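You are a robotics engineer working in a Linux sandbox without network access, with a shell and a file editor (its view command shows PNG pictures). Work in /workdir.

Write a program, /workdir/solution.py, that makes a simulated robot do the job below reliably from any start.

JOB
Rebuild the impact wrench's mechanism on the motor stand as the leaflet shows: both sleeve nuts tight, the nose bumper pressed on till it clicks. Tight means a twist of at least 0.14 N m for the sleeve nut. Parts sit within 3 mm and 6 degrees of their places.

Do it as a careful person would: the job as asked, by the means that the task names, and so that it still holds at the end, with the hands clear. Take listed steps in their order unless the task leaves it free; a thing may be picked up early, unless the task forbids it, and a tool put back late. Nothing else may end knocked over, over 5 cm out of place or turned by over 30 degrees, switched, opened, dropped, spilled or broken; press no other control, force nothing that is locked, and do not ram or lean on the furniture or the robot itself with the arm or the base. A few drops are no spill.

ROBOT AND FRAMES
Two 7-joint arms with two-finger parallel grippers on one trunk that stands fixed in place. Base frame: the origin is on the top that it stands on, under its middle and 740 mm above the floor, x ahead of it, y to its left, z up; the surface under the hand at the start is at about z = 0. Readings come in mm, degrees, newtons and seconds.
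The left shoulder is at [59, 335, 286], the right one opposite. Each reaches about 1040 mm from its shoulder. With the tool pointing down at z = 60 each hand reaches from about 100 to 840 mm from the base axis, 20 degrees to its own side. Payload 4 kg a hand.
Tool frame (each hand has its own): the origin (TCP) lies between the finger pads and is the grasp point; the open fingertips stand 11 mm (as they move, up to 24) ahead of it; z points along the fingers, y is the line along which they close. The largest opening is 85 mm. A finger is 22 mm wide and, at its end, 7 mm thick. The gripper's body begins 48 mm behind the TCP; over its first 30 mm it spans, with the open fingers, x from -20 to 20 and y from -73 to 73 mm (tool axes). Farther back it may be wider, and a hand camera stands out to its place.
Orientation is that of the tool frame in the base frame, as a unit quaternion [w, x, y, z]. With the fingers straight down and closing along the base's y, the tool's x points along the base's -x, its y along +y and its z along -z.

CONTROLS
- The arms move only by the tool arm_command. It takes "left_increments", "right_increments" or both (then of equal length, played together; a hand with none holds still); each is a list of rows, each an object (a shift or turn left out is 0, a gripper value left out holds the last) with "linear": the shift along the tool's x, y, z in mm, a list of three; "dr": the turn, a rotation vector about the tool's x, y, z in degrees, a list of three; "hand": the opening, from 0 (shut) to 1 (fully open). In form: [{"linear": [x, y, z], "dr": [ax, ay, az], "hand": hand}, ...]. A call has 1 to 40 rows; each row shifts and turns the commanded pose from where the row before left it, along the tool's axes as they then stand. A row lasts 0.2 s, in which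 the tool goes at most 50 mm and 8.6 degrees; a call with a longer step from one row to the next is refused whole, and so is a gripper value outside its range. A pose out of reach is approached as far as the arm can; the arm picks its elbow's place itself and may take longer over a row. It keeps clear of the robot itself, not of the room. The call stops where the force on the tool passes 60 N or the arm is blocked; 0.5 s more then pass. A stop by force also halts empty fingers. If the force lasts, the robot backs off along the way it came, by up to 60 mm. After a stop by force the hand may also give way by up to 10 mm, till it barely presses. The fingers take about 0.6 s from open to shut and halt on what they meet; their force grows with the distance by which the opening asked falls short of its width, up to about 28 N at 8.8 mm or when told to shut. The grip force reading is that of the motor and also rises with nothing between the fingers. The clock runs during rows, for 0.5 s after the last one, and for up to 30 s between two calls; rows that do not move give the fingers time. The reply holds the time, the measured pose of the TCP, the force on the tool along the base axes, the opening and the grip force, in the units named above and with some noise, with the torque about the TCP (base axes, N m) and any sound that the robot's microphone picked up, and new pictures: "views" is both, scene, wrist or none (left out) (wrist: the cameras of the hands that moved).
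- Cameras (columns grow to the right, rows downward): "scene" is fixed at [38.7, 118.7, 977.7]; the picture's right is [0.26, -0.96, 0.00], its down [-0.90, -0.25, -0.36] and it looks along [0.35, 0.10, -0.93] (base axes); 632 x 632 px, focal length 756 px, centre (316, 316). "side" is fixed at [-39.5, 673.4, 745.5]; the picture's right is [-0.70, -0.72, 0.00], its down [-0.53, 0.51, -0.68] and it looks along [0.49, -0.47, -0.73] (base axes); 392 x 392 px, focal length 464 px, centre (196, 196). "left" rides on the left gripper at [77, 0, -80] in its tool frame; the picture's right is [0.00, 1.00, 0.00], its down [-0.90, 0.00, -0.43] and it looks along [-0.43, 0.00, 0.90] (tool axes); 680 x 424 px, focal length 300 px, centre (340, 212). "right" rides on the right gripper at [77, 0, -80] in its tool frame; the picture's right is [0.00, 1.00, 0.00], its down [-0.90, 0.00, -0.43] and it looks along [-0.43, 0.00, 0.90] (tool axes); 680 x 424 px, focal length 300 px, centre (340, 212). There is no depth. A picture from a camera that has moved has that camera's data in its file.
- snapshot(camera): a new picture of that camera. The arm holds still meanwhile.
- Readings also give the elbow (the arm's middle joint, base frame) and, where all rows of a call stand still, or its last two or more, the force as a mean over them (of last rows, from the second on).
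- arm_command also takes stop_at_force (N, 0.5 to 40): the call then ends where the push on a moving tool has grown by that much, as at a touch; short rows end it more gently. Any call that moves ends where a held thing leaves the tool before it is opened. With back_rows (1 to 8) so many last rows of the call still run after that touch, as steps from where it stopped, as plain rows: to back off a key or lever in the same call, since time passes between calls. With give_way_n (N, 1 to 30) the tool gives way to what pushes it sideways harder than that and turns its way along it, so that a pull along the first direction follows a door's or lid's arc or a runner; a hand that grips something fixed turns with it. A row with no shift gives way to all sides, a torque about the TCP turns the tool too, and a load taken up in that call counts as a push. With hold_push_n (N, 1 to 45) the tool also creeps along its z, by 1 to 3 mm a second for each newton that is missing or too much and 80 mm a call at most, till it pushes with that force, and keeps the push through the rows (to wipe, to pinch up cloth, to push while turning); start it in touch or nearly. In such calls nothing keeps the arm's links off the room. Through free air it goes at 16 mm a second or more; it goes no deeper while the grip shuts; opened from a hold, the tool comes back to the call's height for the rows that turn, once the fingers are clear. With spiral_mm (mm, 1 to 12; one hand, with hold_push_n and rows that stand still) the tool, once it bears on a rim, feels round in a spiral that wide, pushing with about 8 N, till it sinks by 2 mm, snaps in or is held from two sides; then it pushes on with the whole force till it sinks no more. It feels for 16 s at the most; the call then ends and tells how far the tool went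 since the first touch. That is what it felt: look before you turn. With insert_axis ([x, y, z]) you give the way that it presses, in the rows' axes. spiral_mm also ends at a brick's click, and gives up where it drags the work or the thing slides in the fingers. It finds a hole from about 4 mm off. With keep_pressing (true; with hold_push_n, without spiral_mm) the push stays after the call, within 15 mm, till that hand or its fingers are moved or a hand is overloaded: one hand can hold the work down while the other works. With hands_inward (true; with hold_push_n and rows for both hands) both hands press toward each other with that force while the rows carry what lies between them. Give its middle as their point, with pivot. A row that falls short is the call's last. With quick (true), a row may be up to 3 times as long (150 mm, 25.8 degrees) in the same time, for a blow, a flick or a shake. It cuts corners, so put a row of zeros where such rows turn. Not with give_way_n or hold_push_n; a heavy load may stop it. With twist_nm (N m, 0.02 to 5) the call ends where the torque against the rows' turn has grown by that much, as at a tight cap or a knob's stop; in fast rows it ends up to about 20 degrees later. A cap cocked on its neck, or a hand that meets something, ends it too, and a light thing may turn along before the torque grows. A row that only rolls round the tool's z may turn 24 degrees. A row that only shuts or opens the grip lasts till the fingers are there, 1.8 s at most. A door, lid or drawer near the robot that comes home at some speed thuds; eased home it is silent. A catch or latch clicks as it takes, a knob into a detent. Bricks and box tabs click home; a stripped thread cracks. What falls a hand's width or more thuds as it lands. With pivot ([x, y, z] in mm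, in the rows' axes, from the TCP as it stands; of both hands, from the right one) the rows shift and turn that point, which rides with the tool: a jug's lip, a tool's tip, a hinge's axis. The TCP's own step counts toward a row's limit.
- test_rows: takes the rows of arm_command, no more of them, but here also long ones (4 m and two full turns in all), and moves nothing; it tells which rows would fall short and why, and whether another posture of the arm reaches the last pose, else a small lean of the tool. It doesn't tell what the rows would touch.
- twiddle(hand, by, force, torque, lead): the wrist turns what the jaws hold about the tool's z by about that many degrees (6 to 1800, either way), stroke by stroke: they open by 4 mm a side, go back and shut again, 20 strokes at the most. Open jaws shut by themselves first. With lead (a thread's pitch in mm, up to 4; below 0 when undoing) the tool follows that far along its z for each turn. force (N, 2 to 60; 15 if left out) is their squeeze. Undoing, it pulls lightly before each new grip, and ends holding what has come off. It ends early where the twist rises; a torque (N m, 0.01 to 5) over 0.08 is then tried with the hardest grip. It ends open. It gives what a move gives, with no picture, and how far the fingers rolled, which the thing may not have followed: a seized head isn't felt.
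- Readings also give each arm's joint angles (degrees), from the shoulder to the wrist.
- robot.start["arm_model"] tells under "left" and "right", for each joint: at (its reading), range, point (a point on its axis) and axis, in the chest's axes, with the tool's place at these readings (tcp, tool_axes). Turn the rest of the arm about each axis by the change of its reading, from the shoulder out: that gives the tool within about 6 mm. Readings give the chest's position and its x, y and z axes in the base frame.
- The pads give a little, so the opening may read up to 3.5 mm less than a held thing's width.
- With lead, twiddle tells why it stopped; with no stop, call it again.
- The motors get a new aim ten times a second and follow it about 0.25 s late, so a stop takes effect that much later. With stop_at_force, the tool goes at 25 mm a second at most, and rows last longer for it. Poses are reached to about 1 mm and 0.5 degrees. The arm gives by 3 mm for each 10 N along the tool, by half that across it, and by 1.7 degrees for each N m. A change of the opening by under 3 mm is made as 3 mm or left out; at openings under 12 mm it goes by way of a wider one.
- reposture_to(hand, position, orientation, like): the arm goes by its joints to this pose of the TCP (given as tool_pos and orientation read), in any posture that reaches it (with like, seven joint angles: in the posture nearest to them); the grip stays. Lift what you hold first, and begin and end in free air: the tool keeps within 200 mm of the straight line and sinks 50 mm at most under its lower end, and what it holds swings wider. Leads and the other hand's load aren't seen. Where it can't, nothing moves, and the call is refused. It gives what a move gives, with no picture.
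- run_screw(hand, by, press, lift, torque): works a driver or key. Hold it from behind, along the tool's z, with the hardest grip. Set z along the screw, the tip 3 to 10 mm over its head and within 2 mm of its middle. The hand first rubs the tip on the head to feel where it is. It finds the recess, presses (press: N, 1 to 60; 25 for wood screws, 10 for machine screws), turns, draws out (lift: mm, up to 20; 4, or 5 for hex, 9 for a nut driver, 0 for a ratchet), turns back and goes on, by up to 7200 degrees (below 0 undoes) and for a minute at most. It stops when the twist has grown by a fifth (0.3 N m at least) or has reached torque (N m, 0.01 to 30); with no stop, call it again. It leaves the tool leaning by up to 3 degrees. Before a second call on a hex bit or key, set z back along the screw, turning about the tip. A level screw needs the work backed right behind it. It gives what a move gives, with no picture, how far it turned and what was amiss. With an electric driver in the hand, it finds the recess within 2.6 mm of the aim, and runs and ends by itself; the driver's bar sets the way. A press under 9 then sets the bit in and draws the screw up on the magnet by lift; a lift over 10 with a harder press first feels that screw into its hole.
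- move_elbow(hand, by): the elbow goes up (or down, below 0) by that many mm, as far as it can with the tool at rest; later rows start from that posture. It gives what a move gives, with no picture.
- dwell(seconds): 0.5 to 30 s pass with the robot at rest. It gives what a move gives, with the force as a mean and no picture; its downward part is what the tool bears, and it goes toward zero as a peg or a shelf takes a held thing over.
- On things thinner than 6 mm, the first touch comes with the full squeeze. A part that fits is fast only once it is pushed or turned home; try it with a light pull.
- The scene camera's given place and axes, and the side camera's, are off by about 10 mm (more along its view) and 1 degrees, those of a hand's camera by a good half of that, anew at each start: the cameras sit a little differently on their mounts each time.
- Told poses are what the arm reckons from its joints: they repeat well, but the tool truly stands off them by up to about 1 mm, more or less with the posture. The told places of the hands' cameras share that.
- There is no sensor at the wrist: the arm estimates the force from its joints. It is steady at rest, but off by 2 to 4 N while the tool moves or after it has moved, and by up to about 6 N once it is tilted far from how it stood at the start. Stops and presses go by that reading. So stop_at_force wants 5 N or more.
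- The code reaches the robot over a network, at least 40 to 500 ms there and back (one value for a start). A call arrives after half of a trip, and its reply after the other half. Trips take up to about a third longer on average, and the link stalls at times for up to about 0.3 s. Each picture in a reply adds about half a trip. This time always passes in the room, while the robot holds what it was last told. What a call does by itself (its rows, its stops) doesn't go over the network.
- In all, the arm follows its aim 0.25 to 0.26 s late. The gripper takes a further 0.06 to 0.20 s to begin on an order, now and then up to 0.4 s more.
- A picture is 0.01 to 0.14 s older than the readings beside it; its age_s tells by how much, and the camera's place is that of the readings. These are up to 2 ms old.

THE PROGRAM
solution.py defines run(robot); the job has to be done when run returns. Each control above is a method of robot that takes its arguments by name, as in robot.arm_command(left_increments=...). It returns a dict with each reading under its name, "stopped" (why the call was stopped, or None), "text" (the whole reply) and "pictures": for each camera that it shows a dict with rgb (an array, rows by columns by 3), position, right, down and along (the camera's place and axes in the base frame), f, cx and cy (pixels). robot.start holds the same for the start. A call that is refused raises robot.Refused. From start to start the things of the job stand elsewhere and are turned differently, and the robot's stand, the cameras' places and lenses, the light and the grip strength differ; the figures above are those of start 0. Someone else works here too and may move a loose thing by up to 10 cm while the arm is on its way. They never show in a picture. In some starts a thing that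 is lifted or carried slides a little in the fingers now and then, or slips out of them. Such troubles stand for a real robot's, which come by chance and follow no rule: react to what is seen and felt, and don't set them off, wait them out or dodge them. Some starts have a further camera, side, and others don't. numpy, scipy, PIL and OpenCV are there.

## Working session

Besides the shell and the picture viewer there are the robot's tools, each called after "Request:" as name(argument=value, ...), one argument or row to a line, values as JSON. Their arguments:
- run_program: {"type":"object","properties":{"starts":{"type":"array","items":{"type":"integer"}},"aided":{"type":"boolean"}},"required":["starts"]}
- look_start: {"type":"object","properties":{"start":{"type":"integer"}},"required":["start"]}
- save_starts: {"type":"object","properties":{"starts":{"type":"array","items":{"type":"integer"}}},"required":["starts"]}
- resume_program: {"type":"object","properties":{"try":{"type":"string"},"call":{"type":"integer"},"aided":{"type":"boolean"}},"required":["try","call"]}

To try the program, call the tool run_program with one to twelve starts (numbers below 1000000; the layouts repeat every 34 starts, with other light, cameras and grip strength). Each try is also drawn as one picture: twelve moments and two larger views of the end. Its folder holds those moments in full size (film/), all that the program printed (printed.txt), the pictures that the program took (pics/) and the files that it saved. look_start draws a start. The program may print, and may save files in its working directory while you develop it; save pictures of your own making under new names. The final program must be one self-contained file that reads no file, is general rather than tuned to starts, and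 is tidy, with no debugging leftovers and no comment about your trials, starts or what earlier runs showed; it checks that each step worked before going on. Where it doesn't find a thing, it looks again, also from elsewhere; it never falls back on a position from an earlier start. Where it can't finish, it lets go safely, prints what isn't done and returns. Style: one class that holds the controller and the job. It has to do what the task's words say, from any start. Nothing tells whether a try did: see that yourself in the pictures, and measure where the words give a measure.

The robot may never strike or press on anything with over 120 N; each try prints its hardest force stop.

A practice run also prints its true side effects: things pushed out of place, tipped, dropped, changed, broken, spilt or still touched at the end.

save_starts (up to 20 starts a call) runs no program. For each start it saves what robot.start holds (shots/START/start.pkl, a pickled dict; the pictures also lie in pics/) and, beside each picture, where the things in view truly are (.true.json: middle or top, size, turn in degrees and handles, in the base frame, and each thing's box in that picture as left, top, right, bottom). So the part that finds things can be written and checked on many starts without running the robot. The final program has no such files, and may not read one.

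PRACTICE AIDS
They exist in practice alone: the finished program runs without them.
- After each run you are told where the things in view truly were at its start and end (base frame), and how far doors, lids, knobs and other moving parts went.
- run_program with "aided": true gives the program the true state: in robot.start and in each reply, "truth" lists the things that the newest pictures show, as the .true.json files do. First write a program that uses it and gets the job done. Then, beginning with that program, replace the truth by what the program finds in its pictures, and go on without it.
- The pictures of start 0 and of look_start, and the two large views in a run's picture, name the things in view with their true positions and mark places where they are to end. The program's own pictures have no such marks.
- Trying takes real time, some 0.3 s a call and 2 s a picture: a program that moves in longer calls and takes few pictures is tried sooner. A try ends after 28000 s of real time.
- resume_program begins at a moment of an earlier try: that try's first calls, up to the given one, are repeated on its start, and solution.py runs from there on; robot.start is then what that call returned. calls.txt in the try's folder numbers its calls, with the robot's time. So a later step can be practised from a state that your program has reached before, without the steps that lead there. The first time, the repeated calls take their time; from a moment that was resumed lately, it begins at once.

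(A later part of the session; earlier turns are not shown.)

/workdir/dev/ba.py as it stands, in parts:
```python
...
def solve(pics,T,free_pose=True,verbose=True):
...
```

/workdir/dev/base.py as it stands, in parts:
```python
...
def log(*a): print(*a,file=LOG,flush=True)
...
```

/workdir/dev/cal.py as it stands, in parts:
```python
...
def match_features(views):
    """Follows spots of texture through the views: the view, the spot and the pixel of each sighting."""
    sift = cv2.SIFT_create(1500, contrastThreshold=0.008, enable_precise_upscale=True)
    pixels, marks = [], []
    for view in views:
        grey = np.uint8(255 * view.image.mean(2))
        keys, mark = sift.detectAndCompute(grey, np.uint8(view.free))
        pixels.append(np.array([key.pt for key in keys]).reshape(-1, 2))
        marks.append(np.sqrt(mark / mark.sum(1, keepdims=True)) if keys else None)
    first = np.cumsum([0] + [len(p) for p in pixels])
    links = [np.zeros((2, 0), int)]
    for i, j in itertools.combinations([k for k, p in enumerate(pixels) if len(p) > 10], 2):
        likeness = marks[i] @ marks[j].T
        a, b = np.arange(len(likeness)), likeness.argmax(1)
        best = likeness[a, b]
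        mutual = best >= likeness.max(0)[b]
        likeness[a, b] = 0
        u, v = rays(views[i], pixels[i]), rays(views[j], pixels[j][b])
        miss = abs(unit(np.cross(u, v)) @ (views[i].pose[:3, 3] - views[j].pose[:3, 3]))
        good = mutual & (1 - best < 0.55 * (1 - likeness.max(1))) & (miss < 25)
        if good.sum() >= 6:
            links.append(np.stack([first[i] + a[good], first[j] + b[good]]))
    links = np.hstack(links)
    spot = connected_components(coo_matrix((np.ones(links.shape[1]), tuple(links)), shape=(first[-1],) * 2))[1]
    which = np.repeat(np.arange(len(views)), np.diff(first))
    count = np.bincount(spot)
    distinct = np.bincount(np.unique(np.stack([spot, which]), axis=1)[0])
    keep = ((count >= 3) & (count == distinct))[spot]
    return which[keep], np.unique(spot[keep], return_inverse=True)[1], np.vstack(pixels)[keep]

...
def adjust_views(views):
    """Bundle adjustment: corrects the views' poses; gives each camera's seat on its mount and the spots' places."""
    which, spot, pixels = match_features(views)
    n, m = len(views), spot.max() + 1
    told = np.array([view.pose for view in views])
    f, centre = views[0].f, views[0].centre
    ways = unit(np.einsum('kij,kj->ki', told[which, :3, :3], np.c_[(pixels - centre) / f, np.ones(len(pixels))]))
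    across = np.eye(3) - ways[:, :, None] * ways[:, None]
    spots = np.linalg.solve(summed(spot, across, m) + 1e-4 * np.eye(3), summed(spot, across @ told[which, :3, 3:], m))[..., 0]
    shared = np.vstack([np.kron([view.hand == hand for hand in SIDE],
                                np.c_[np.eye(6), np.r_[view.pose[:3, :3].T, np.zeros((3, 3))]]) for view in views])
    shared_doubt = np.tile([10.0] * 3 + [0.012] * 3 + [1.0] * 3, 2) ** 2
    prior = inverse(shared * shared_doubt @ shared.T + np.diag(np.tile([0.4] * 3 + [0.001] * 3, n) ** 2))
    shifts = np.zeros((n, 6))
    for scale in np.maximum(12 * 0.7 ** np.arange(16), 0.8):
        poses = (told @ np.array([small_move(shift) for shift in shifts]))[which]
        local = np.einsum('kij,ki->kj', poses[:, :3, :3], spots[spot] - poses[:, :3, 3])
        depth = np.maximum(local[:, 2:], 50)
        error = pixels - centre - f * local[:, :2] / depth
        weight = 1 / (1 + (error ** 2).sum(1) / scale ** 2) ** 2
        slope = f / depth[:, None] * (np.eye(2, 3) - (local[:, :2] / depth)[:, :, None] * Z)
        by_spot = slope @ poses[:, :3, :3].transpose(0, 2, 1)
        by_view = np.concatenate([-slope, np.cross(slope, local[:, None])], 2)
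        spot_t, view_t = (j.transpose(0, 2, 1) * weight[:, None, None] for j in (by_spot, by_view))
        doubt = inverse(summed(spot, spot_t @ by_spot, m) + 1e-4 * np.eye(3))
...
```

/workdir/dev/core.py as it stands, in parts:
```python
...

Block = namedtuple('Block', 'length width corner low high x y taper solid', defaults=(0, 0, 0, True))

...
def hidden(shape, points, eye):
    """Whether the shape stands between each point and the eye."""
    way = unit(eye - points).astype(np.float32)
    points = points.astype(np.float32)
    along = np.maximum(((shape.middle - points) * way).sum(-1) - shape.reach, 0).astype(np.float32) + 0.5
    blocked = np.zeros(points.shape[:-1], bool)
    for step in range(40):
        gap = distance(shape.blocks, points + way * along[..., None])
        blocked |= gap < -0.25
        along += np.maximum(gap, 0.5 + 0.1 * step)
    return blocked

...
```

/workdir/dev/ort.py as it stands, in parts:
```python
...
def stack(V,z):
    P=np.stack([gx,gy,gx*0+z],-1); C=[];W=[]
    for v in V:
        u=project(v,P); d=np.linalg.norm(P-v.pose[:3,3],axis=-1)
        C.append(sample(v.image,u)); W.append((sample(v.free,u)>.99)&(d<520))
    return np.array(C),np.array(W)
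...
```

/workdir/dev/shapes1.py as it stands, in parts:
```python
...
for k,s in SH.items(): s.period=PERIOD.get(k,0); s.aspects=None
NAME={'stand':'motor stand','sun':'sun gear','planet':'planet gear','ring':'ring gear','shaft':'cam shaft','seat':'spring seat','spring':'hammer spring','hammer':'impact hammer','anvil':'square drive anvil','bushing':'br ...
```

View /workdir/pics/m.png

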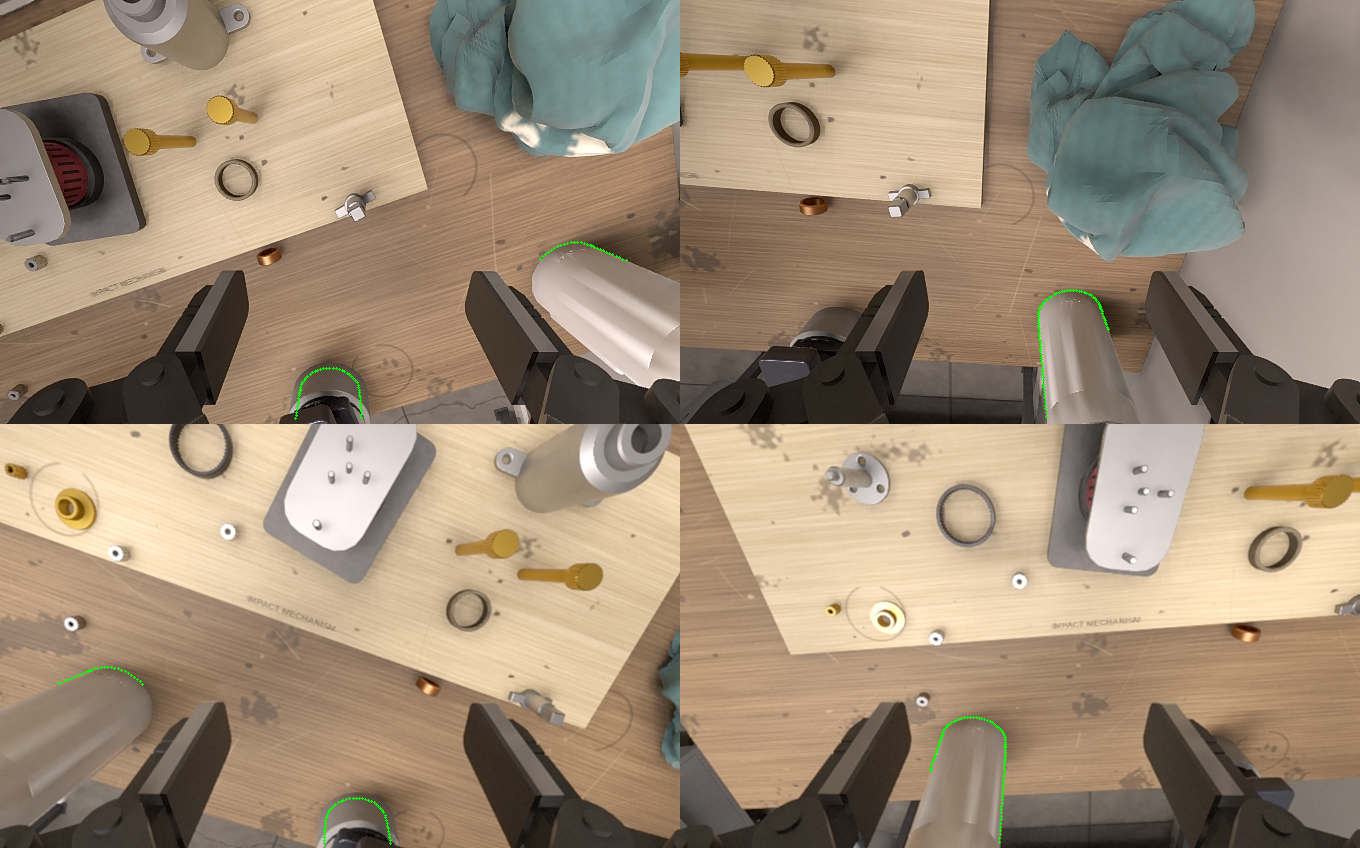

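```bash
cd /workdir/src && cat > 1_head.py <<'EOF'
"""Rebuilds an impact wrench's mechanism on its motor stand, as the leaflet shows.

The hand cameras are calibrated on a survey of the bench, and every thing is found by laying a model of its edges
on their pictures. Lengths are in mm, angles in degrees, and a pose is a 4 x 4 matrix.
"""
import itertools
from collections import namedtuple
from functools import lru_cache
from types import SimpleNamespace

import cv2
import numpy as np
from numpy.linalg import inv as inverse, norm
from scipy.linalg import block_diag
from scipy.sparse import coo_matrix
from scipy.sparse.csgraph import connected_components
from scipy.spatial.transform import Rotation

# ---------------------------------------------------------------- geometry

X, Y, Z = np.eye(3)


def unit(vectors):
    return vectors / np.maximum(norm(vectors, axis=-1, keepdims=True), 1e-9)


def turn(axis, degrees):
    return Rotation.from_rotvec(np.radians(degrees)[..., None] * axis).as_matrix()


def frame(place=(0, 0, 0), axes=np.eye(3)):
    pose = np.zeros(np.broadcast_shapes(np.shape(place)[:-1], np.shape(axes)[:-2]) + (4, 4))
    pose[..., :3, :3], pose[..., :3, 3], pose[..., 3, 3] = axes, place, 1
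    return pose


def apply(pose, points):
    """The points (3 or n x 3) as the pose, or each of several poses, places them."""
    turned = points @ np.swapaxes(pose[..., :3, :3], -1, -2)
    return turned + (pose[..., :3, 3] if np.ndim(points) == 1 else pose[..., None, :3, 3])


def raised(pose, height):
    return frame(Z * height) @ pose


def backed(pose, way):
    return pose @ frame(-Z * way)


def pointing_down(yaw, pitch=0.0):
    """Tool axes with the camera facing along `yaw` and the fingers swung that way by `pitch`."""
    return turn(Z, yaw) @ turn(Y, 180.0 - pitch)


def tilt_of(pose):
    return np.degrees(np.arccos(np.clip(pose[..., 2, 2], -1, 1)))


def combinations(*values):
    return np.stack(np.meshgrid(*values, indexing='ij'), -1).reshape(-1, len(values)).astype(float)


# ---------------------------------------------------------------- shapes

Block = namedtuple('Block', 'length width corner low high x y taper solid', defaults=(0, 0, 0, True))


def drum(diameter, low, high, x=0, y=0, taper=0):
    return Block(diameter, diameter, diameter / 2, low, high, x, y, taper)


def bore(*measures):
    return drum(*measures)._replace(solid=False)


def distance(blocks, points):
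    """Signed distance of the points from the body that the blocks make up."""
    x, y, z = np.moveaxis(points, -1, 0)
    result = np.full(x.shape, 1e3, points.dtype)
    for b in blocks:
        u, v = abs(x - b.x) - (b.length / 2 - b.corner), abs(y - b.y) - (b.width / 2 - b.corner)
        side = np.sqrt(np.maximum(u, 0) ** 2 + np.maximum(v, 0) ** 2) + np.minimum(np.maximum(u, v), 0) - b.corner
        if b.taper:
            side = side - b.taper * (z - b.low) / (b.high - b.low)
        own = np.maximum(side, np.maximum(b.low - z, z - b.high))
        result = np.minimum(result, own) if b.solid else np.maximum(result, -own)
    return result


def outline(block, grow, pitch):
    """Evenly spread points round a block, with the outline's direction at each."""
    angles = np.radians(np.arange(0, 361, 3.0)) + 1e-3
    normals = np.c_[np.cos(angles), np.sin(angles)]
    inner = np.array([block.length, block.width]) / 2 - block.corner
    points = np.sign(normals) * inner + normals * (block.corner + grow)
    run = np.r_[0, np.cumsum(norm(np.diff(points, axis=0), axis=1))]
    count = max(8, int(run[-1] / pitch))
    at = (np.arange(count) + 0.5) * run[-1] / count
    here, ahead = (np.c_[np.interp(s, run, points[:, 0]), np.interp(s, run, points[:, 1])] for s in (at, at + 0.01))
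    return zip(here + [block.x, block.y], unit(ahead - here))


def make_shape(blocks, pitch=2.0):
    """A body with samples of its edges. A sample with a radius stands for the outline of a round wall."""
    rows = []
    for b in blocks:
        for z, grow in ((b.low, 0), (b.high, b.taper)):
            rows += [(*point, z, *tangent, 0, 0) for point, tangent in outline(b, grow, pitch)]
        for z in np.arange(b.low + pitch / 2, b.high, pitch):
            if b.corner == 0:
                rows += [(b.x + i * b.length, b.y + j * b.width, z, *Z, 0) for i in (-0.5, 0.5) for j in (-0.5, 0.5)]
            elif b.solid and b.length == 2 * b.corner and not b.taper:
                rows += [(b.x, b.y, z, *Z, side * b.corner) for side in (-1, 1)]
    rows = np.array(rows, np.float32)
    rows = rows[np.sort(np.unique(np.round(rows[:, [0, 1, 2, 6]], 1), axis=0, return_index=True)[1])]
    points, tangents, radii = rows[:, :3], rows[:, 3:6], rows[:, 6]
    across = np.where(tangents[:, 2:] == 0, Z, X)
    angles = np.radians(np.arange(7.5, 360, 15))[:, None, None]
    probes = points + 0.2 * (np.cos(angles) * across + np.sin(angles) * np.cross(across, tangents))
    filled = (distance(blocks, probes) < 0).sum(0)
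    keep = (radii != 0) | ((filled % 24 > 0) & (abs(filled - 12) > 1))
    low, high = points.min(0), points.max(0)
    middle = np.round(low + high) / 2
    core = np.random.default_rng(0).uniform(low, high, (3000, 3))
    return SimpleNamespace(blocks=blocks, points=points[keep], tangents=tangents[keep], radii=radii[keep],
                           middle=middle, reach=float(norm(points - middle, axis=1).max()),
                           rims=points[radii == 0], core=core[distance(blocks, core) < -0.9][:60], aspects=None)


# period: the turn after which the thing looks the same (0 if round); hue: how much yellower than the board it is;
# grip: the width, the lower and upper end of the stretch to hold it by, and the fingertips' height on it.
Kind = namedtuple('Kind', 'name shape period hue grip')
Grip = namedtuple('Grip', 'width low high tip')
PINS = [(0, 14.5), (-12.56, -7.25), (12.56, -7.25)]
STUDS = [(-46, 0), (46, 0)]
GREY, BRASS, BLUE, BROWN = (-0.45, -0.1), (0.1, 1.5), (-1.5, -0.4), (-0.15, 0.1)
STAND = Kind('motor stand', make_shape(
    [Block(144, 110, 10, 0, 14), drum(60, 14, 63), Block(114, 66, 23.3, 63, 70), drum(5, 70, 80)]
    + [drum(5, 70, 86.6, *at) for at in PINS] + [drum(6, 70, 87, *at) for at in STUDS], 3), 360, GREY, None)
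SUN = Kind('sun gear', make_shape([drum(11, 0, 12), bore(6.4, 0, 12)], 1), 0, BRASS, Grip(11.6, 0, 12, 4))
PLANET = Kind('planet gear', make_shape([drum(14.9, 0, 12), bore(6.4, 0, 12)], 1.2), 0, GREY, Grip(15.7, 0, 12, 3.5))
RING = Kind('ring gear', make_shape([drum(54.5, 0, 12), bore(47.6, 0, 12)]), 0, GREY, Grip(54.5, 0, 12, 3.5))
SHAFT = Kind('cam shaft', make_shape(
    [drum(42, 0, 6), drum(13.8, 6, 54.4), drum(6.6, 54.4, 61.5)] + [bore(7.6, 0, 6, *at) for at in PINS]),
    120, GREY, Grip(13.6, 6, 54, 34))
SEAT = Kind('spring seat', make_shape([drum(37, 0, 3.6), drum(19.8, 3.6, 13), bore(15, 0, 13)]),
            0, BRASS, Grip(20, 4, 13, 5.5))
SPRING = Kind('hammer spring', make_shape([drum(31.1, 0.7, 21.3), bore(23.4, 0.7, 21.3)]), 0, BLUE, Grip(31.3, 0, 22, 9))
HAMMER = Kind('impact hammer', make_shape(
    [drum(46, 0, 22), bore(15.1, 0, 22)] + [Block(8, 12, 0, 22, 29, x) for x in (-18.5, 18.5)]),
    180, GREY, Grip(46, 0, 22, 8))
ANVIL = Kind('anvil', make_shape(
    [Block(9.4, 46, 0, 0, 7.8), drum(22, 0, 7.8), drum(18, 7.8, 33), Block(12.4, 12.4, 0, 33, 49), bore(7.6, 0, 8)]),
    180, GREY, Grip(18, 8, 33, 17))
BUSHING = Kind('bronze bushing', make_shape([drum(26, 0, 11), bore(19.8, 0, 11)]), 0, BRASS, Grip(26, 0, 11, 3.5))
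CASE = Kind('hammer case', make_shape(
    [Block(112, 19, 9.5, 0, 5), drum(61, 0, 80), drum(61, 80, 84, taper=-6.8), drum(33.2, 84, 96), bore(57, 0, 78),
     bore(19, 78, 96)] + [bore(9, 0, 5, *at) for at in STUDS], 3), 180, GREY, Grip(33, 84, 96, 86))
NUT = Kind('sleeve nut', make_shape([drum(11.8, 0, 72), drum(20.7, 72, 86)]), 0, BRASS, Grip(20.8, 72, 86, 79.5))
BUMPER = Kind('nose bumper', make_shape([drum(42, 0.3, 12.6), bore(35, 0.3, 12.6)]), 0, BROWN, Grip(42, 0, 13, 4))
BOARD_TOP = 12.0
BOARD_HALF = np.array([140, 360])
BOARD = make_shape([Block(*2 * BOARD_HALF.astype(float).tolist() and (280, 720), 0, 0, BOARD_TOP)], 12)
LEAFLET = make_shape([Block(300, 418, 0, -4, 0, 150)], 8)

# The leaflet's steps. place: where the part ends on the stand; gates: the heights at which it goes over something.
Step = namedtuple('Step', 'kind place gates')
STEPS = [Step(SUN, (0, 0, 70), (88, 81)), *[Step(PLANET, (*at, 70), (88,)) for at in PINS],
         Step(RING, (0, 0, 70), (88, 82)), Step(SHAFT, (0, 0, 82), (88,)), Step(SEAT, (0, 0, 88), (144, 137)),
         Step(SPRING, (0, 0, 91.6), (144, 101)), Step(HAMMER, (0, 0, 113.6), (144, 137)),
         Step(ANVIL, (0, 0, 136.5), (144,)), Step(BUSHING, (0, 0, 144.3), (186, 170)),
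         Step(CASE, (0, 0, 70), (186, 143, 108, 91)), *[Step(NUT, (*at, 75), (89,)) for at in STUDS],
         Step(BUMPER, (0, 0, 154), (186, 166))]
EOF
python3 - <<'EOF'
s=open('1_head.py').read()
s=s.replace("""BOARD_TOP = 12.0
BOARD_HALF = np.array([140, 360])
BOARD = make_shape([Block(*2 * BOARD_HALF.astype(float).tolist() and (280, 720), 0, 0, BOARD_TOP)], 12)""","""BOARD_SIZE, BOARD_TOP = (280, 720), 12.0
BOARD = make_shape([Block(*BOARD_SIZE, 0, 0, BOARD_TOP)], 12)""")
open('1_head.py','w').write(s)
EOF
cat > 2_arm.py <<'EOF'

# ---------------------------------------------------------------- arm and gripper

SIDE = {'left': 1, 'right': -1}
OPEN = 85.0
CAMERA = frame([77, 0, -80], turn(Y, -25.48) @ turn(Z, 90))
# Tool poses for the survey by the left hand, mirrored for the right one: x, y, z, yaw, pitch.
SURVEY = [(470, 300, 270, 25, -5), (450, 180, 260, 10, -8), (430, 40, 250, -20, -15), (330, -20, 250, 80, -25),
          (250, 60, 240, 150, -20), (250, 110, 240, 200, -12), (300, 240, 250, 175, 0), (300, 310, 250, 140, 5),
          (340, 335, 250, 100, 15), (400, 335, 250, 60, 2), (380, 130, 250, 100, -20), (330, 290, 240, 85, -12)]


def fingertip(width):
    """How far the fingertips stand ahead of the TCP at this opening."""
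    return np.sqrt(57.15 ** 2 - (width / 2 - 5.3) ** 2) - 32.4


@lru_cache(None)
def gripper(width):
    """The hand at this opening (whole mm) in the tool frame: its shape, and points on its surface."""
    half, tip = width / 2, float(fingertip(width))
    fingers = [Block(length, thick, 0, tip - high, tip - low, 0, side * (half + inner + thick / 2))
               for length, inner, thick, low, high in ((22, 0, 7, 0, 37.5), (18, 7, 6.5, 7, 37), (38, 0, 31, 37, 58))
               for side in (-1, 1)]
    body = [Block(40, min(148, width + 100), 0, -78, min(-48, tip - 58)), Block(40, 148, 0, -78, -52),
            drum(90, -330, -72), Block(36, 46, 0, -115, -72, -48), Block(55, 28, 0, -110, -70, 72),
            Block(60, 96, 0, -175, -130, 60)]
    points = []
    for block, pitch in zip(fingers + body, [3, 3, 4, 4, 8, 8] + [14] * 6):
        rim = np.array([point for point, _ in outline(block, 0, pitch)])
        corners = combinations([-0.5, 0.5], [-0.5, 0.5]) * [block.length, block.width] + [block.x, block.y]
        rim = rim if block.corner else np.r_[rim, corners]
        levels = np.linspace(block.low, block.high, 2 + int((block.high - block.low) / (4 * pitch)))
        points += [np.c_[rim, np.full(len(rim), z)] for z in levels]
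    return make_shape(fingers, 20), np.vstack(points).astype(np.float32)


def read_arm(model, chest):
    """The arm's measures, from its model turned back to zero angles."""
    points = np.array(model['point'] + [model['tcp']], float) + chest
    axes = np.array(model['axis'] + model['tool_axes'], float)
    for joint in range(7):
        undo = turn(unit(axes[joint]), -model['at'][joint])
        points[joint + 1:] = (points[joint + 1:] - points[joint]) @ undo.T + points[joint]
        axes[joint + 1:] = axes[joint + 1:] @ undo.T
    upper, fore, hand = np.diff(points[1::2, 2])
    return SimpleNamespace(shoulder=np.r_[points[0, :2], points[1, 2]], upper=upper, fore=fore, hand=hand,
                           signs=np.round(axes[:7].sum(1)), tool=axes[7:], range=np.array(model['range']))


def posture(arm, poses):
    """Joint angles with the elbow up for each tool pose, and the angle left to the nearest limit or singularity."""
    wrist = poses[:, :3, 3] - poses[:, :3, 2] * arm.hand - arm.shoulder
    span, upper, fore = norm(wrist, axis=1), arm.upper, arm.fore
    swing = np.arctan2(wrist[:, 1], wrist[:, 0])
    lean = np.arccos(wrist[:, 2] / span) - np.arccos(np.clip((upper ** 2 + span ** 2 - fore ** 2) / (2 * upper * span), -1, 1))
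    bend = np.arccos(np.clip((span ** 2 - upper ** 2 - fore ** 2) / (2 * upper * fore), -1, 1))
    rest = Rotation.from_euler('ZY', np.c_[swing, lean + bend]).inv() * Rotation.from_matrix(poses[:, :3, :3] @ arm.tool)
    angles = np.degrees(np.c_[swing, lean, 0 * swing, bend, rest.as_euler('ZYZ')])
    joints = angles * arm.signs
    limits = np.c_[joints - arm.range[:, 0], arm.range[:, 1] - joints, 115 - abs(angles[:, 0]), angles[:, 1] + 30,
                   angles[:, [3, 5]] - 15]
    return joints, limits.min(1)


def sweep(start, goal, step, long_way=False):
    """Poses along the straight line to the goal; the tool rolls about its own axis the short or the long way."""
    downright = [Rotation.align_vectors([pose[:3, 2]], [-Z])[0] for pose in (start, goal)]
    first, last = (lean.inv().as_matrix() @ pose[:3, :3] for lean, pose in zip(downright, (start, goal)))
    roll = Rotation.from_matrix(last @ first.T).as_rotvec(degrees=True)[2]
    roll -= 360 * np.sign(roll) * long_way
    leans = [lean.as_rotvec() for lean in downright]
    way = goal[:3, 3] - start[:3, 3]
    count = int(max(norm(way) / step, (abs(roll) + np.degrees(norm(leans[1] - leans[0]))) / 8)) + 1
    share = np.arange(1, count + 1) / count
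    axes = Rotation.from_rotvec(leans[0] + share[:, None] * (leans[1] - leans[0])).as_matrix() @ turn(Z, share * roll)
    return frame(start[:3, 3] + share[:, None] * way, axes @ first)

EOF
cat > 3_vision.py <<'EOF'

# ---------------------------------------------------------------- pictures

def lookup(image, pixels):
    """The image's values at these pixels; zero outside it."""
    flat = np.ascontiguousarray(pixels, np.float32).reshape(-1, 2)
    values = cv2.remap(image, np.resize(flat, (len(flat) // 1024 + 1, 1024, 2)), None, cv2.INTER_LINEAR)
    return values.reshape(-1, *image.shape[2:])[:len(flat)].reshape(pixels.shape[:-1] + image.shape[2:])


def project(view, points):
    local = (points - view.pose[:3, 3]) @ view.pose[:3, :3]
    return local[..., :2] / np.maximum(local[..., 2:], 1.0) * view.f + view.centre


def rays(view, pixels):
    return unit(np.c_[(pixels - view.centre) / view.f, np.ones(len(pixels))] @ view.pose[:3, :3].T)


def edge_field(image):
    """Each pixel's edge direction as a doubled-angle vector, of length near 1 where the contrast is good."""
    smooth = np.log(cv2.GaussianBlur(image, (0, 0), 0.7) + 0.25)
    u, v = cv2.Sobel(smooth, -1, 1, 0) / 8, cv2.Sobel(smooth, -1, 0, 1) / 8
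    uu, vv, uv = (u * u).mean(2), (v * v).mean(2), (u * v).mean(2)
    return cv2.GaussianBlur(np.dstack([vv - uu, -2 * uv]) / (uu + vv + 0.025 ** 2)[..., None], (0, 0), 1.0)


def make_view(image, pose, f, centre, hand, free):
    """A picture made ready for fitting; `free` marks the pixels that count."""
    field = np.dstack([edge_field(image), free]) * free[..., None]
    return SimpleNamespace(image=image, pose=pose, f=f, centre=centre, hand=hand, free=free, field=field,
                           rough=cv2.GaussianBlur(field, (0, 0), 2.5))


def views_of(point, views, count=6):
    """The nearest views that show this point."""
    showing = [view for view in views if lookup(view.free, project(view, point)) > 0]
    return sorted(showing, key=lambda view: norm(view.pose[:3, 3] - point))[:count]


def mosaic(views, places):
    """The colour that most views see at each of these points."""
    colours = np.array([np.where(lookup(view.free, project(view, places))[:, None] > 0.99,
                                 lookup(view.image, project(view, places)), 2) for view in views])
    return np.take_along_axis(np.sort(colours, 0), (colours < 2).sum(0)[None] // 2, 0)[0]


def yellowness(colours):
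    return np.median(np.log((colours[:, 1] + 0.04) / (colours[:, 2] + 0.04)))


# ---------------------------------------------------------------- camera calibration

def match_features(views):
    """Follows spots of texture through the views: the view, the spot and the pixel of each sighting."""
    sift = cv2.SIFT_create(1500, contrastThreshold=0.008, enable_precise_upscale=True)
    pixels, marks = [], []
    for view in views:
        keys, mark = sift.detectAndCompute(np.uint8(255 * view.image.mean(2)), np.uint8(view.free))
        pixels.append(np.array([key.pt for key in keys]).reshape(-1, 2))
        marks.append(np.sqrt(mark / mark.sum(1, keepdims=True)) if keys else None)
    first = np.cumsum([0] + [len(found) for found in pixels])
    links = [np.zeros((2, 0), int)]
    for i, j in itertools.combinations(np.flatnonzero(np.diff(first) > 10), 2):
        alike = marks[i] @ marks[j].T
        a, b = np.arange(len(alike)), alike.argmax(1)
        best = alike[a, b]
        mutual = best >= alike.max(0)[b]
        alike[a, b] = 0
        square = unit(np.cross(rays(views[i], pixels[i]), rays(views[j], pixels[j][b])))
        miss = abs(square @ (views[i].pose[:3, 3] - views[j].pose[:3, 3]))
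        good = mutual & (1 - best < 0.55 * (1 - alike.max(1))) & (miss < 30)
        if good.sum() >= 6:
            links.append(np.stack([first[i] + a[good], first[j] + b[good]]))
    links = np.hstack(links)
    spot = connected_components(coo_matrix((np.ones(links.shape[1]), tuple(links)), shape=(first[-1],) * 2))[1]
    which = np.repeat(np.arange(len(views)), np.diff(first))
    count, distinct = np.bincount(spot), np.bincount(np.unique(np.stack([spot, which]), axis=1)[0])
    keep = ((count >= 3) & (count == distinct))[spot]
    return which[keep], np.unique(spot[keep], return_inverse=True)[1], np.vstack(pixels)[keep]


def summed(index, values, count):
    total = np.zeros((count,) + values.shape[1:])
    np.add.at(total, index, values)
    return total


def small_move(step):
    return frame(step[..., :3], Rotation.from_rotvec(step[..., 3:]).as_matrix())


def adjust_views(views):
    """Bundle adjustment. Corrects the views' poses, and gives each hand's camera error and its arm's offset."""
    which, spot, pixels = match_features(views)
    if len(spot) < 200:
        raise RuntimeError('the pictures show too little to calibrate the cameras')
    n, m, f, centre = len(views), spot.max() + 1, views[0].f, views[0].centre
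    told = np.array([view.pose for view in views])
    ways = unit(np.einsum('kij,kj->ki', told[which, :3, :3], np.c_[(pixels - centre) / f, np.ones(len(pixels))]))
    across = np.eye(3) - ways[:, :, None] * ways[:, None]
    spots = np.linalg.solve(summed(spot, across, m) + 1e-4 * np.eye(3), summed(spot, across @ told[which, :3, 3:], m))[..., 0]
    shared = np.vstack([np.kron([view.hand == hand for hand in SIDE],
                                np.c_[np.eye(6), np.r_[view.pose[:3, :3].T, np.zeros((3, 3))]]) for view in views])
    shared_doubt = np.tile([10.0] * 3 + [0.012] * 3 + [1.0] * 3, 2) ** 2
    prior = inverse(shared * shared_doubt @ shared.T + np.diag(np.tile([0.4] * 3 + [0.001] * 3, n) ** 2))
    shifts = np.zeros((n, 6))
    for scale in np.maximum(12 * 0.7 ** np.arange(16), 0.8):
        poses = (told @ small_move(shifts))[which]
        local = np.einsum('kij,ki->kj', poses[:, :3, :3], spots[spot] - poses[:, :3, 3])
        depth = np.maximum(local[:, 2:], 50)
        error = pixels - centre - f * local[:, :2] / depth
        weight = 1 / (1 + (error ** 2).sum(1) / scale ** 2) ** 2
        slope = f / depth[:, None] * (np.eye(2, 3) - (local[:, :2] / depth)[:, :, None] * Z)
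        by_spot = slope @ poses[:, :3, :3].transpose(0, 2, 1)
        by_view = np.concatenate([-slope, np.cross(slope, local[:, None])], 2)
        spot_t, view_t = (by.transpose(0, 2, 1) * weight[:, None, None] for by in (by_spot, by_view))
        doubt = inverse(summed(spot, spot_t @ by_spot, m) + 1e-4 * np.eye(3))
        pull = summed(spot, spot_t @ error[..., None], m).ravel()
        mixed, eased = np.zeros((2, n, 6, m, 3))
        mixed[which, :, spot], eased[which, :, spot] = view_t @ by_spot, view_t @ by_spot @ doubt[spot]
        mixed, eased = mixed.reshape(6 * n, -1), eased.reshape(6 * n, -1)
        step = np.linalg.solve(block_diag(*summed(which, view_t @ by_view, n)) + prior - eased @ mixed.T,
                               summed(which, view_t @ error[..., None], n).ravel() - prior @ shifts.ravel() - eased @ pull)
        shifts += step.reshape(n, 6)
        spots += (doubt @ (pull - step @ mixed).reshape(m, 3, 1))[..., 0]
    sink = BOARD_TOP - np.median(spots[abs(spots[:, 2] - BOARD_TOP) < 4, 2])
    for view, shift in zip(views, shifts):
        view.pose = raised(view.pose @ small_move(shift), sink)
    errors = (shared_doubt * (shared.T @ prior @ shifts.ravel())).reshape(2, 9)
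    log('calibration', len(spot), round(sink, 2), errors[0] * ([1] * 3 + [1e3] * 3 + [1] * 3), errors[1] * ([1] * 3 + [1e3] * 3 + [1] * 3))  #D
    return {hand: (small_move(error[:6]), frame(error[6:] + Z * sink)) for hand, error in zip(SIDE, errors)}


# ---------------------------------------------------------------- laying shapes on pictures

def edge_points(shape, eye):
    """The shape's edge samples; those of round walls lie on the outline as seen from the eye, or from each eye."""
    way = eye[..., None, :2] - shape.points[:, :2]
    span = np.maximum(norm(way, axis=-1), 1e-3)
    share = np.minimum(abs(shape.radii) / span, 1)
    towards, aside = abs(shape.radii) * share / span, shape.radii * np.sqrt(1 - share ** 2) / span
    x = shape.points[:, 0] + towards * way[..., 0] - aside * way[..., 1]
    y = shape.points[:, 1] + towards * way[..., 1] + aside * way[..., 0]
    return np.stack([x, y, np.broadcast_to(shape.points[:, 2], x.shape)], -1)


def hidden(shape, points, eye):
    """Whether the shape stands between each point and the eye."""
    way, points = np.float32(unit(eye - points)), np.float32(points)
    along = np.float32(np.maximum(((shape.middle - points) * way).sum(-1) - shape.reach, 0) + 0.5)
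    blocked = np.zeros(points.shape[:-1], bool)
    for step in range(40):
        gap = distance(shape.blocks, points + way * along[..., None])
        blocked |= gap < -0.25
        along += np.maximum(gap, 0.5 + 0.1 * step)
    return blocked | (distance(shape.blocks, points) < -0.1)


def visible_edges(shape, pose, view, others):
    """The edge samples that this view shows past the other bodies: their points and their directions."""
    eye = view.pose[:3, 3]
    own_eye = apply(inverse(pose), eye)
    local = edge_points(shape, own_eye)
    points = apply(pose, local)
    seen = (lookup(view.free, project(view, points)) > 0.99) & ~hidden(shape, local, own_eye)
    for other, place in others:
        back = inverse(place)
        seen[seen] = ~hidden(other, apply(back, points[seen]), apply(back, eye))
    return local[seen], shape.tangents[seen]


def find_edges(view, pixels, normals, reach):
    """The offset to the likeliest edge of the picture along each normal, and that edge's contrast."""
    steps = np.arange(-np.ceil(2 * reach) - 1.5, np.ceil(2 * reach) + 1.6, 0.5)
    line = pixels[:, None] + normals[:, None] * steps[:, None]
    aside = normals[:, None, ::-1] * [1, -1]
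    profile = sum(lookup(view.image, line + k * aside) for k in (-1, 0, 1)) / 3
    slope = np.sqrt(((profile[:, 2:] - profile[:, :-2]) ** 2).mean(-1))
    before, peak, after, steps = slope[:, :-2], slope[:, 1:-1], slope[:, 2:], steps[2:-2]
    merit = np.where((peak > before) & (peak >= after), peak / (peak + 0.06) * np.exp(-0.5 * (steps / reach) ** 2), 0)
    pick = np.arange(len(pixels)), merit.argmax(1)
    shift = 0.25 * (after - before)[pick] / np.maximum((2 * peak - before - after)[pick], 1e-6)
    return steps[pick[1]] + np.clip(shift, -0.25, 0.25), np.where(merit[pick] > 0, peak[pick], 0)


def nudged(pose, step, centre):
    """The pose shifted by step[:3] and turned about the centre by step[3:]; or one such pose for each step."""
    spin = Rotation.from_rotvec(step[..., 3:], degrees=True).as_matrix()
    return frame(centre + step[..., :3] + spin @ (pose[:3, 3] - centre), spin @ pose[:3, :3])


def fit(shape, pose, views, doubt, reaches=(3, 2, 1.5, 1, 1), others=()):
    """Moves the pose, within its doubt (3 shifts, 3 turns), till the shape's edges lie on those of the pictures.

    Gives the pose and the share of the edges that were met."""
    prior = np.diag(1 / np.square(np.array(doubt, float)))
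    total = np.zeros(6)
    for count, reach in enumerate(reaches):
        if count % 3 == 0:
            edges = [(view, *visible_edges(shape, pose, view, others)) for view in views]
            edges = [entry for entry in edges if len(entry[1]) >= 5]
            if not edges:
                return pose, 0.0
        centre = apply(pose, shape.middle)
        found = []
        for view, local, tangents in edges:
            points = apply(pose, local)
            pixels = project(view, points)
            normals = unit(project(view, apply(pose, local + 0.1 * tangents)) - pixels)[:, ::-1] * [1, -1]
            slope = np.stack([((project(view, points + 0.1 * axis) - pixels) * normals).sum(1) * 10 for axis in (X, Y, Z)], 1)
            found.append(np.c_[slope, np.radians(np.cross(points - centre, slope)), *find_edges(view, pixels, normals, reach)])
        found = np.vstack(found)
        slope, offset, contrast = found[:, :6], found[:, 6], found[:, 7]
        step = np.zeros(6)
        for _ in range(4):
            weight = contrast ** 2 / (contrast ** 2 + 0.04 ** 2) / (1 + ((offset - slope @ step) / (0.6 * reach)) ** 2) ** 2
            weighed = slope.T * weight * min(1, 50 * len(edges) / len(weight))
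            step = np.linalg.solve(weighed @ slope + prior, weighed @ offset - prior @ total)
        pose, total = nudged(pose, step, centre), total + step
    return pose, float(weight.mean())


def aspects(shape):
    """For each direction of view, 64 edge samples that show, in an order that spreads any first few well."""
    if shape.aspects is None:
        rise, about = np.radians(combinations(range(6, 180, 12), range(-174, 180, 12))).T
        ways = np.c_[np.sin(rise) * np.cos(about), np.sin(rise) * np.sin(about), np.cos(rise)]
        eyes = shape.middle + max(300, 3 * shape.reach) * ways
        points = edge_points(shape, eyes)
        share = np.arange(64) * 0.618034 % 1
        picks = np.array([np.flatnonzero(seen)[(share * seen.sum()).astype(int)]
                          for seen in ~hidden(shape, points, eyes[:, None])])
        shape.aspects = np.float32(np.dstack([np.take_along_axis(points, picks[..., None], 1), shape.tangents[picks]]))
    return shape.aspects


def likeness(shape, poses, views, samples=64, nearest=6, rough=False):
    """How well the edges in the nearest views bear out each of many poses, from about 0 to 1."""
    middles = apply(poses, shape.middle)
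    spans = np.array([norm(middles - view.pose[:3, 3], axis=1) for view in views])
    if shape.reach < 200:
        spans += 1e4 * np.array([lookup(view.free, project(view, middles)) < 1 for view in views])
    limit = np.minimum(np.sort(spans, 0)[min(nearest, len(views)) - 1], 650)
    total, count = np.zeros((2, len(poses)))
    for view, span in zip(views, spans):
        use = np.flatnonzero(span <= limit)
        local = np.float32(inverse(view.pose) @ poses[use])
        spin = local[:, :3, :3].transpose(0, 2, 1)
        eye = unit(-(spin @ local[:, :3, 3:])[..., 0] - shape.middle)
        rise = np.degrees(np.arccos(eye[:, 2] * 0.9999)) // 12
        about = (np.degrees(np.arctan2(eye[:, 1], eye[:, 0])) + 180) // 12 % 30
        edges = aspects(shape)[(rise * 30 + about).astype(int), :samples]
        points, tangents = edges[..., :3] @ spin + local[:, None, :3, 3], edges[..., 3:] @ spin
        slant = points[..., :2] / np.maximum(points[..., 2:], 1)
        u, v = np.moveaxis(tangents[..., :2] - slant * tangents[..., 2:], -1, 0)
        field = lookup(view.rough if rough else view.field, slant * view.f + np.float32(view.centre))
        total[use] += ((field[..., 0] * (u * u - v * v) + field[..., 1] * 2 * u * v) / (u * u + v * v + 1e-3)).sum(1)
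        count[use] += field[..., 2].sum(1)
    return total / (count + 0.25 * samples)


def likeliest(shape, poses, views, rough=False):
    """The poses that the views bear out best, the best first."""
    for samples, nearest, keep in ((12, 2, 20000), (24, 4, 2000), (64, 6, 2000)):
        if len(poses) > keep or samples == 64:
            scores = [likeness(shape, poses[k:k + 50000], views, samples, nearest, rough) for k in range(0, len(poses), 50000)]
            poses = poses[np.argsort(-np.concatenate(scores))[:keep]]
    return poses


def resting(shape, axes, places, floor):
    """Poses with these axes, the shape's middle over each place and its lowest point on the floor."""
    heights = np.broadcast_to(floor - (shape.rims @ axes[2]).min(), len(places))
    return frame(np.c_[places - (axes @ shape.middle)[:2], heights], axes)


def beyond_board(board, places):
    """The places in the board's frame, and how far each lies beyond its edges along x and y."""
    local = (places - board[:2, 3]) @ board[:2, :2]
    return local, abs(local) - np.divide(BOARD_SIZE, 2)


def rest_poses(kind, places, board):
    """The ways that a thing can rest at these places: upright, on its side, or leaning on an edge of the board."""
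    shape = kind.shape
    local, beyond = beyond_board(board, places)
    floor = BOARD_TOP * (beyond.max(1) < 0)
    yaws = np.arange(0, kind.period or 1, 5 if shape.reach > 50 else 12)
    poses = [resting(shape, turn(Z, yaw), places, floor) for yaw in yaws]
    if kind in (SUN, PLANET, BUSHING, SPRING, ANVIL):
        span, tilt = (360, 94) if kind is ANVIL else (180, 90)
        poses += [resting(shape, turn(Z, yaw) @ turn(Y, tilt), places, floor) for yaw in range(0, span, 12)]
    if kind not in (STAND, CASE, NUT):
        for axis, sign in itertools.product((0, 1), (-1, 1)):
            out = beyond[:, axis]
            near = (sign * local[:, axis] > 0) & (out > -3) & (out < shape.reach) & (beyond[:, 1 - axis] < 5)
            hinge = np.cross(Z, board[:3, axis] * sign)
            poses += [resting(shape, turn(hinge, tilt) @ turn(Z, yaw), places[near], 0) for tilt in (16, 27, 38) for yaw in yaws]
    return np.vstack(poses)


def busy_places(views, low, high, reach, pitch=2.5):
    """Places on a grid; where the grid is large, only those with many edges within this reach."""
    xs, ys = (np.arange(a, b, pitch) for a, b in zip(low, high))
    places = combinations(xs, ys)
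    points = np.c_[places, np.full(len(places), 10)]
    total = 0
    for view in views:
        field = lookup(view.field, project(view, points))
        total += np.c_[np.hypot(field[:, 0], field[:, 1]), field[:, 2]] * (norm(points - view.pose[:3, 3], axis=1) < 520)[:, None]
    size = 2 * int(reach / pitch) + 1
    density = cv2.blur((total[:, 0] / (total[:, 1] + 0.5)).reshape(len(xs), -1), (size, size)).ravel()
    return places[np.argsort(-density)[:max(5000, len(places) // 5)]]


def overlapping(one, other):
    """Whether two things would take up the same room; narrow bores count as filled."""
    for a, b in ((one, other), (other, one)):
        blocks = [block for block in a.kind.shape.blocks if block.solid or block.length > 30]
        points = np.r_[b.kind.shape.rims, b.kind.shape.core]
        if (distance(blocks, apply(inverse(a.pose) @ b.pose, points)) < -1).mean() > 0.04:
            return True
    return False
EOF
```

```text
(no output)
```

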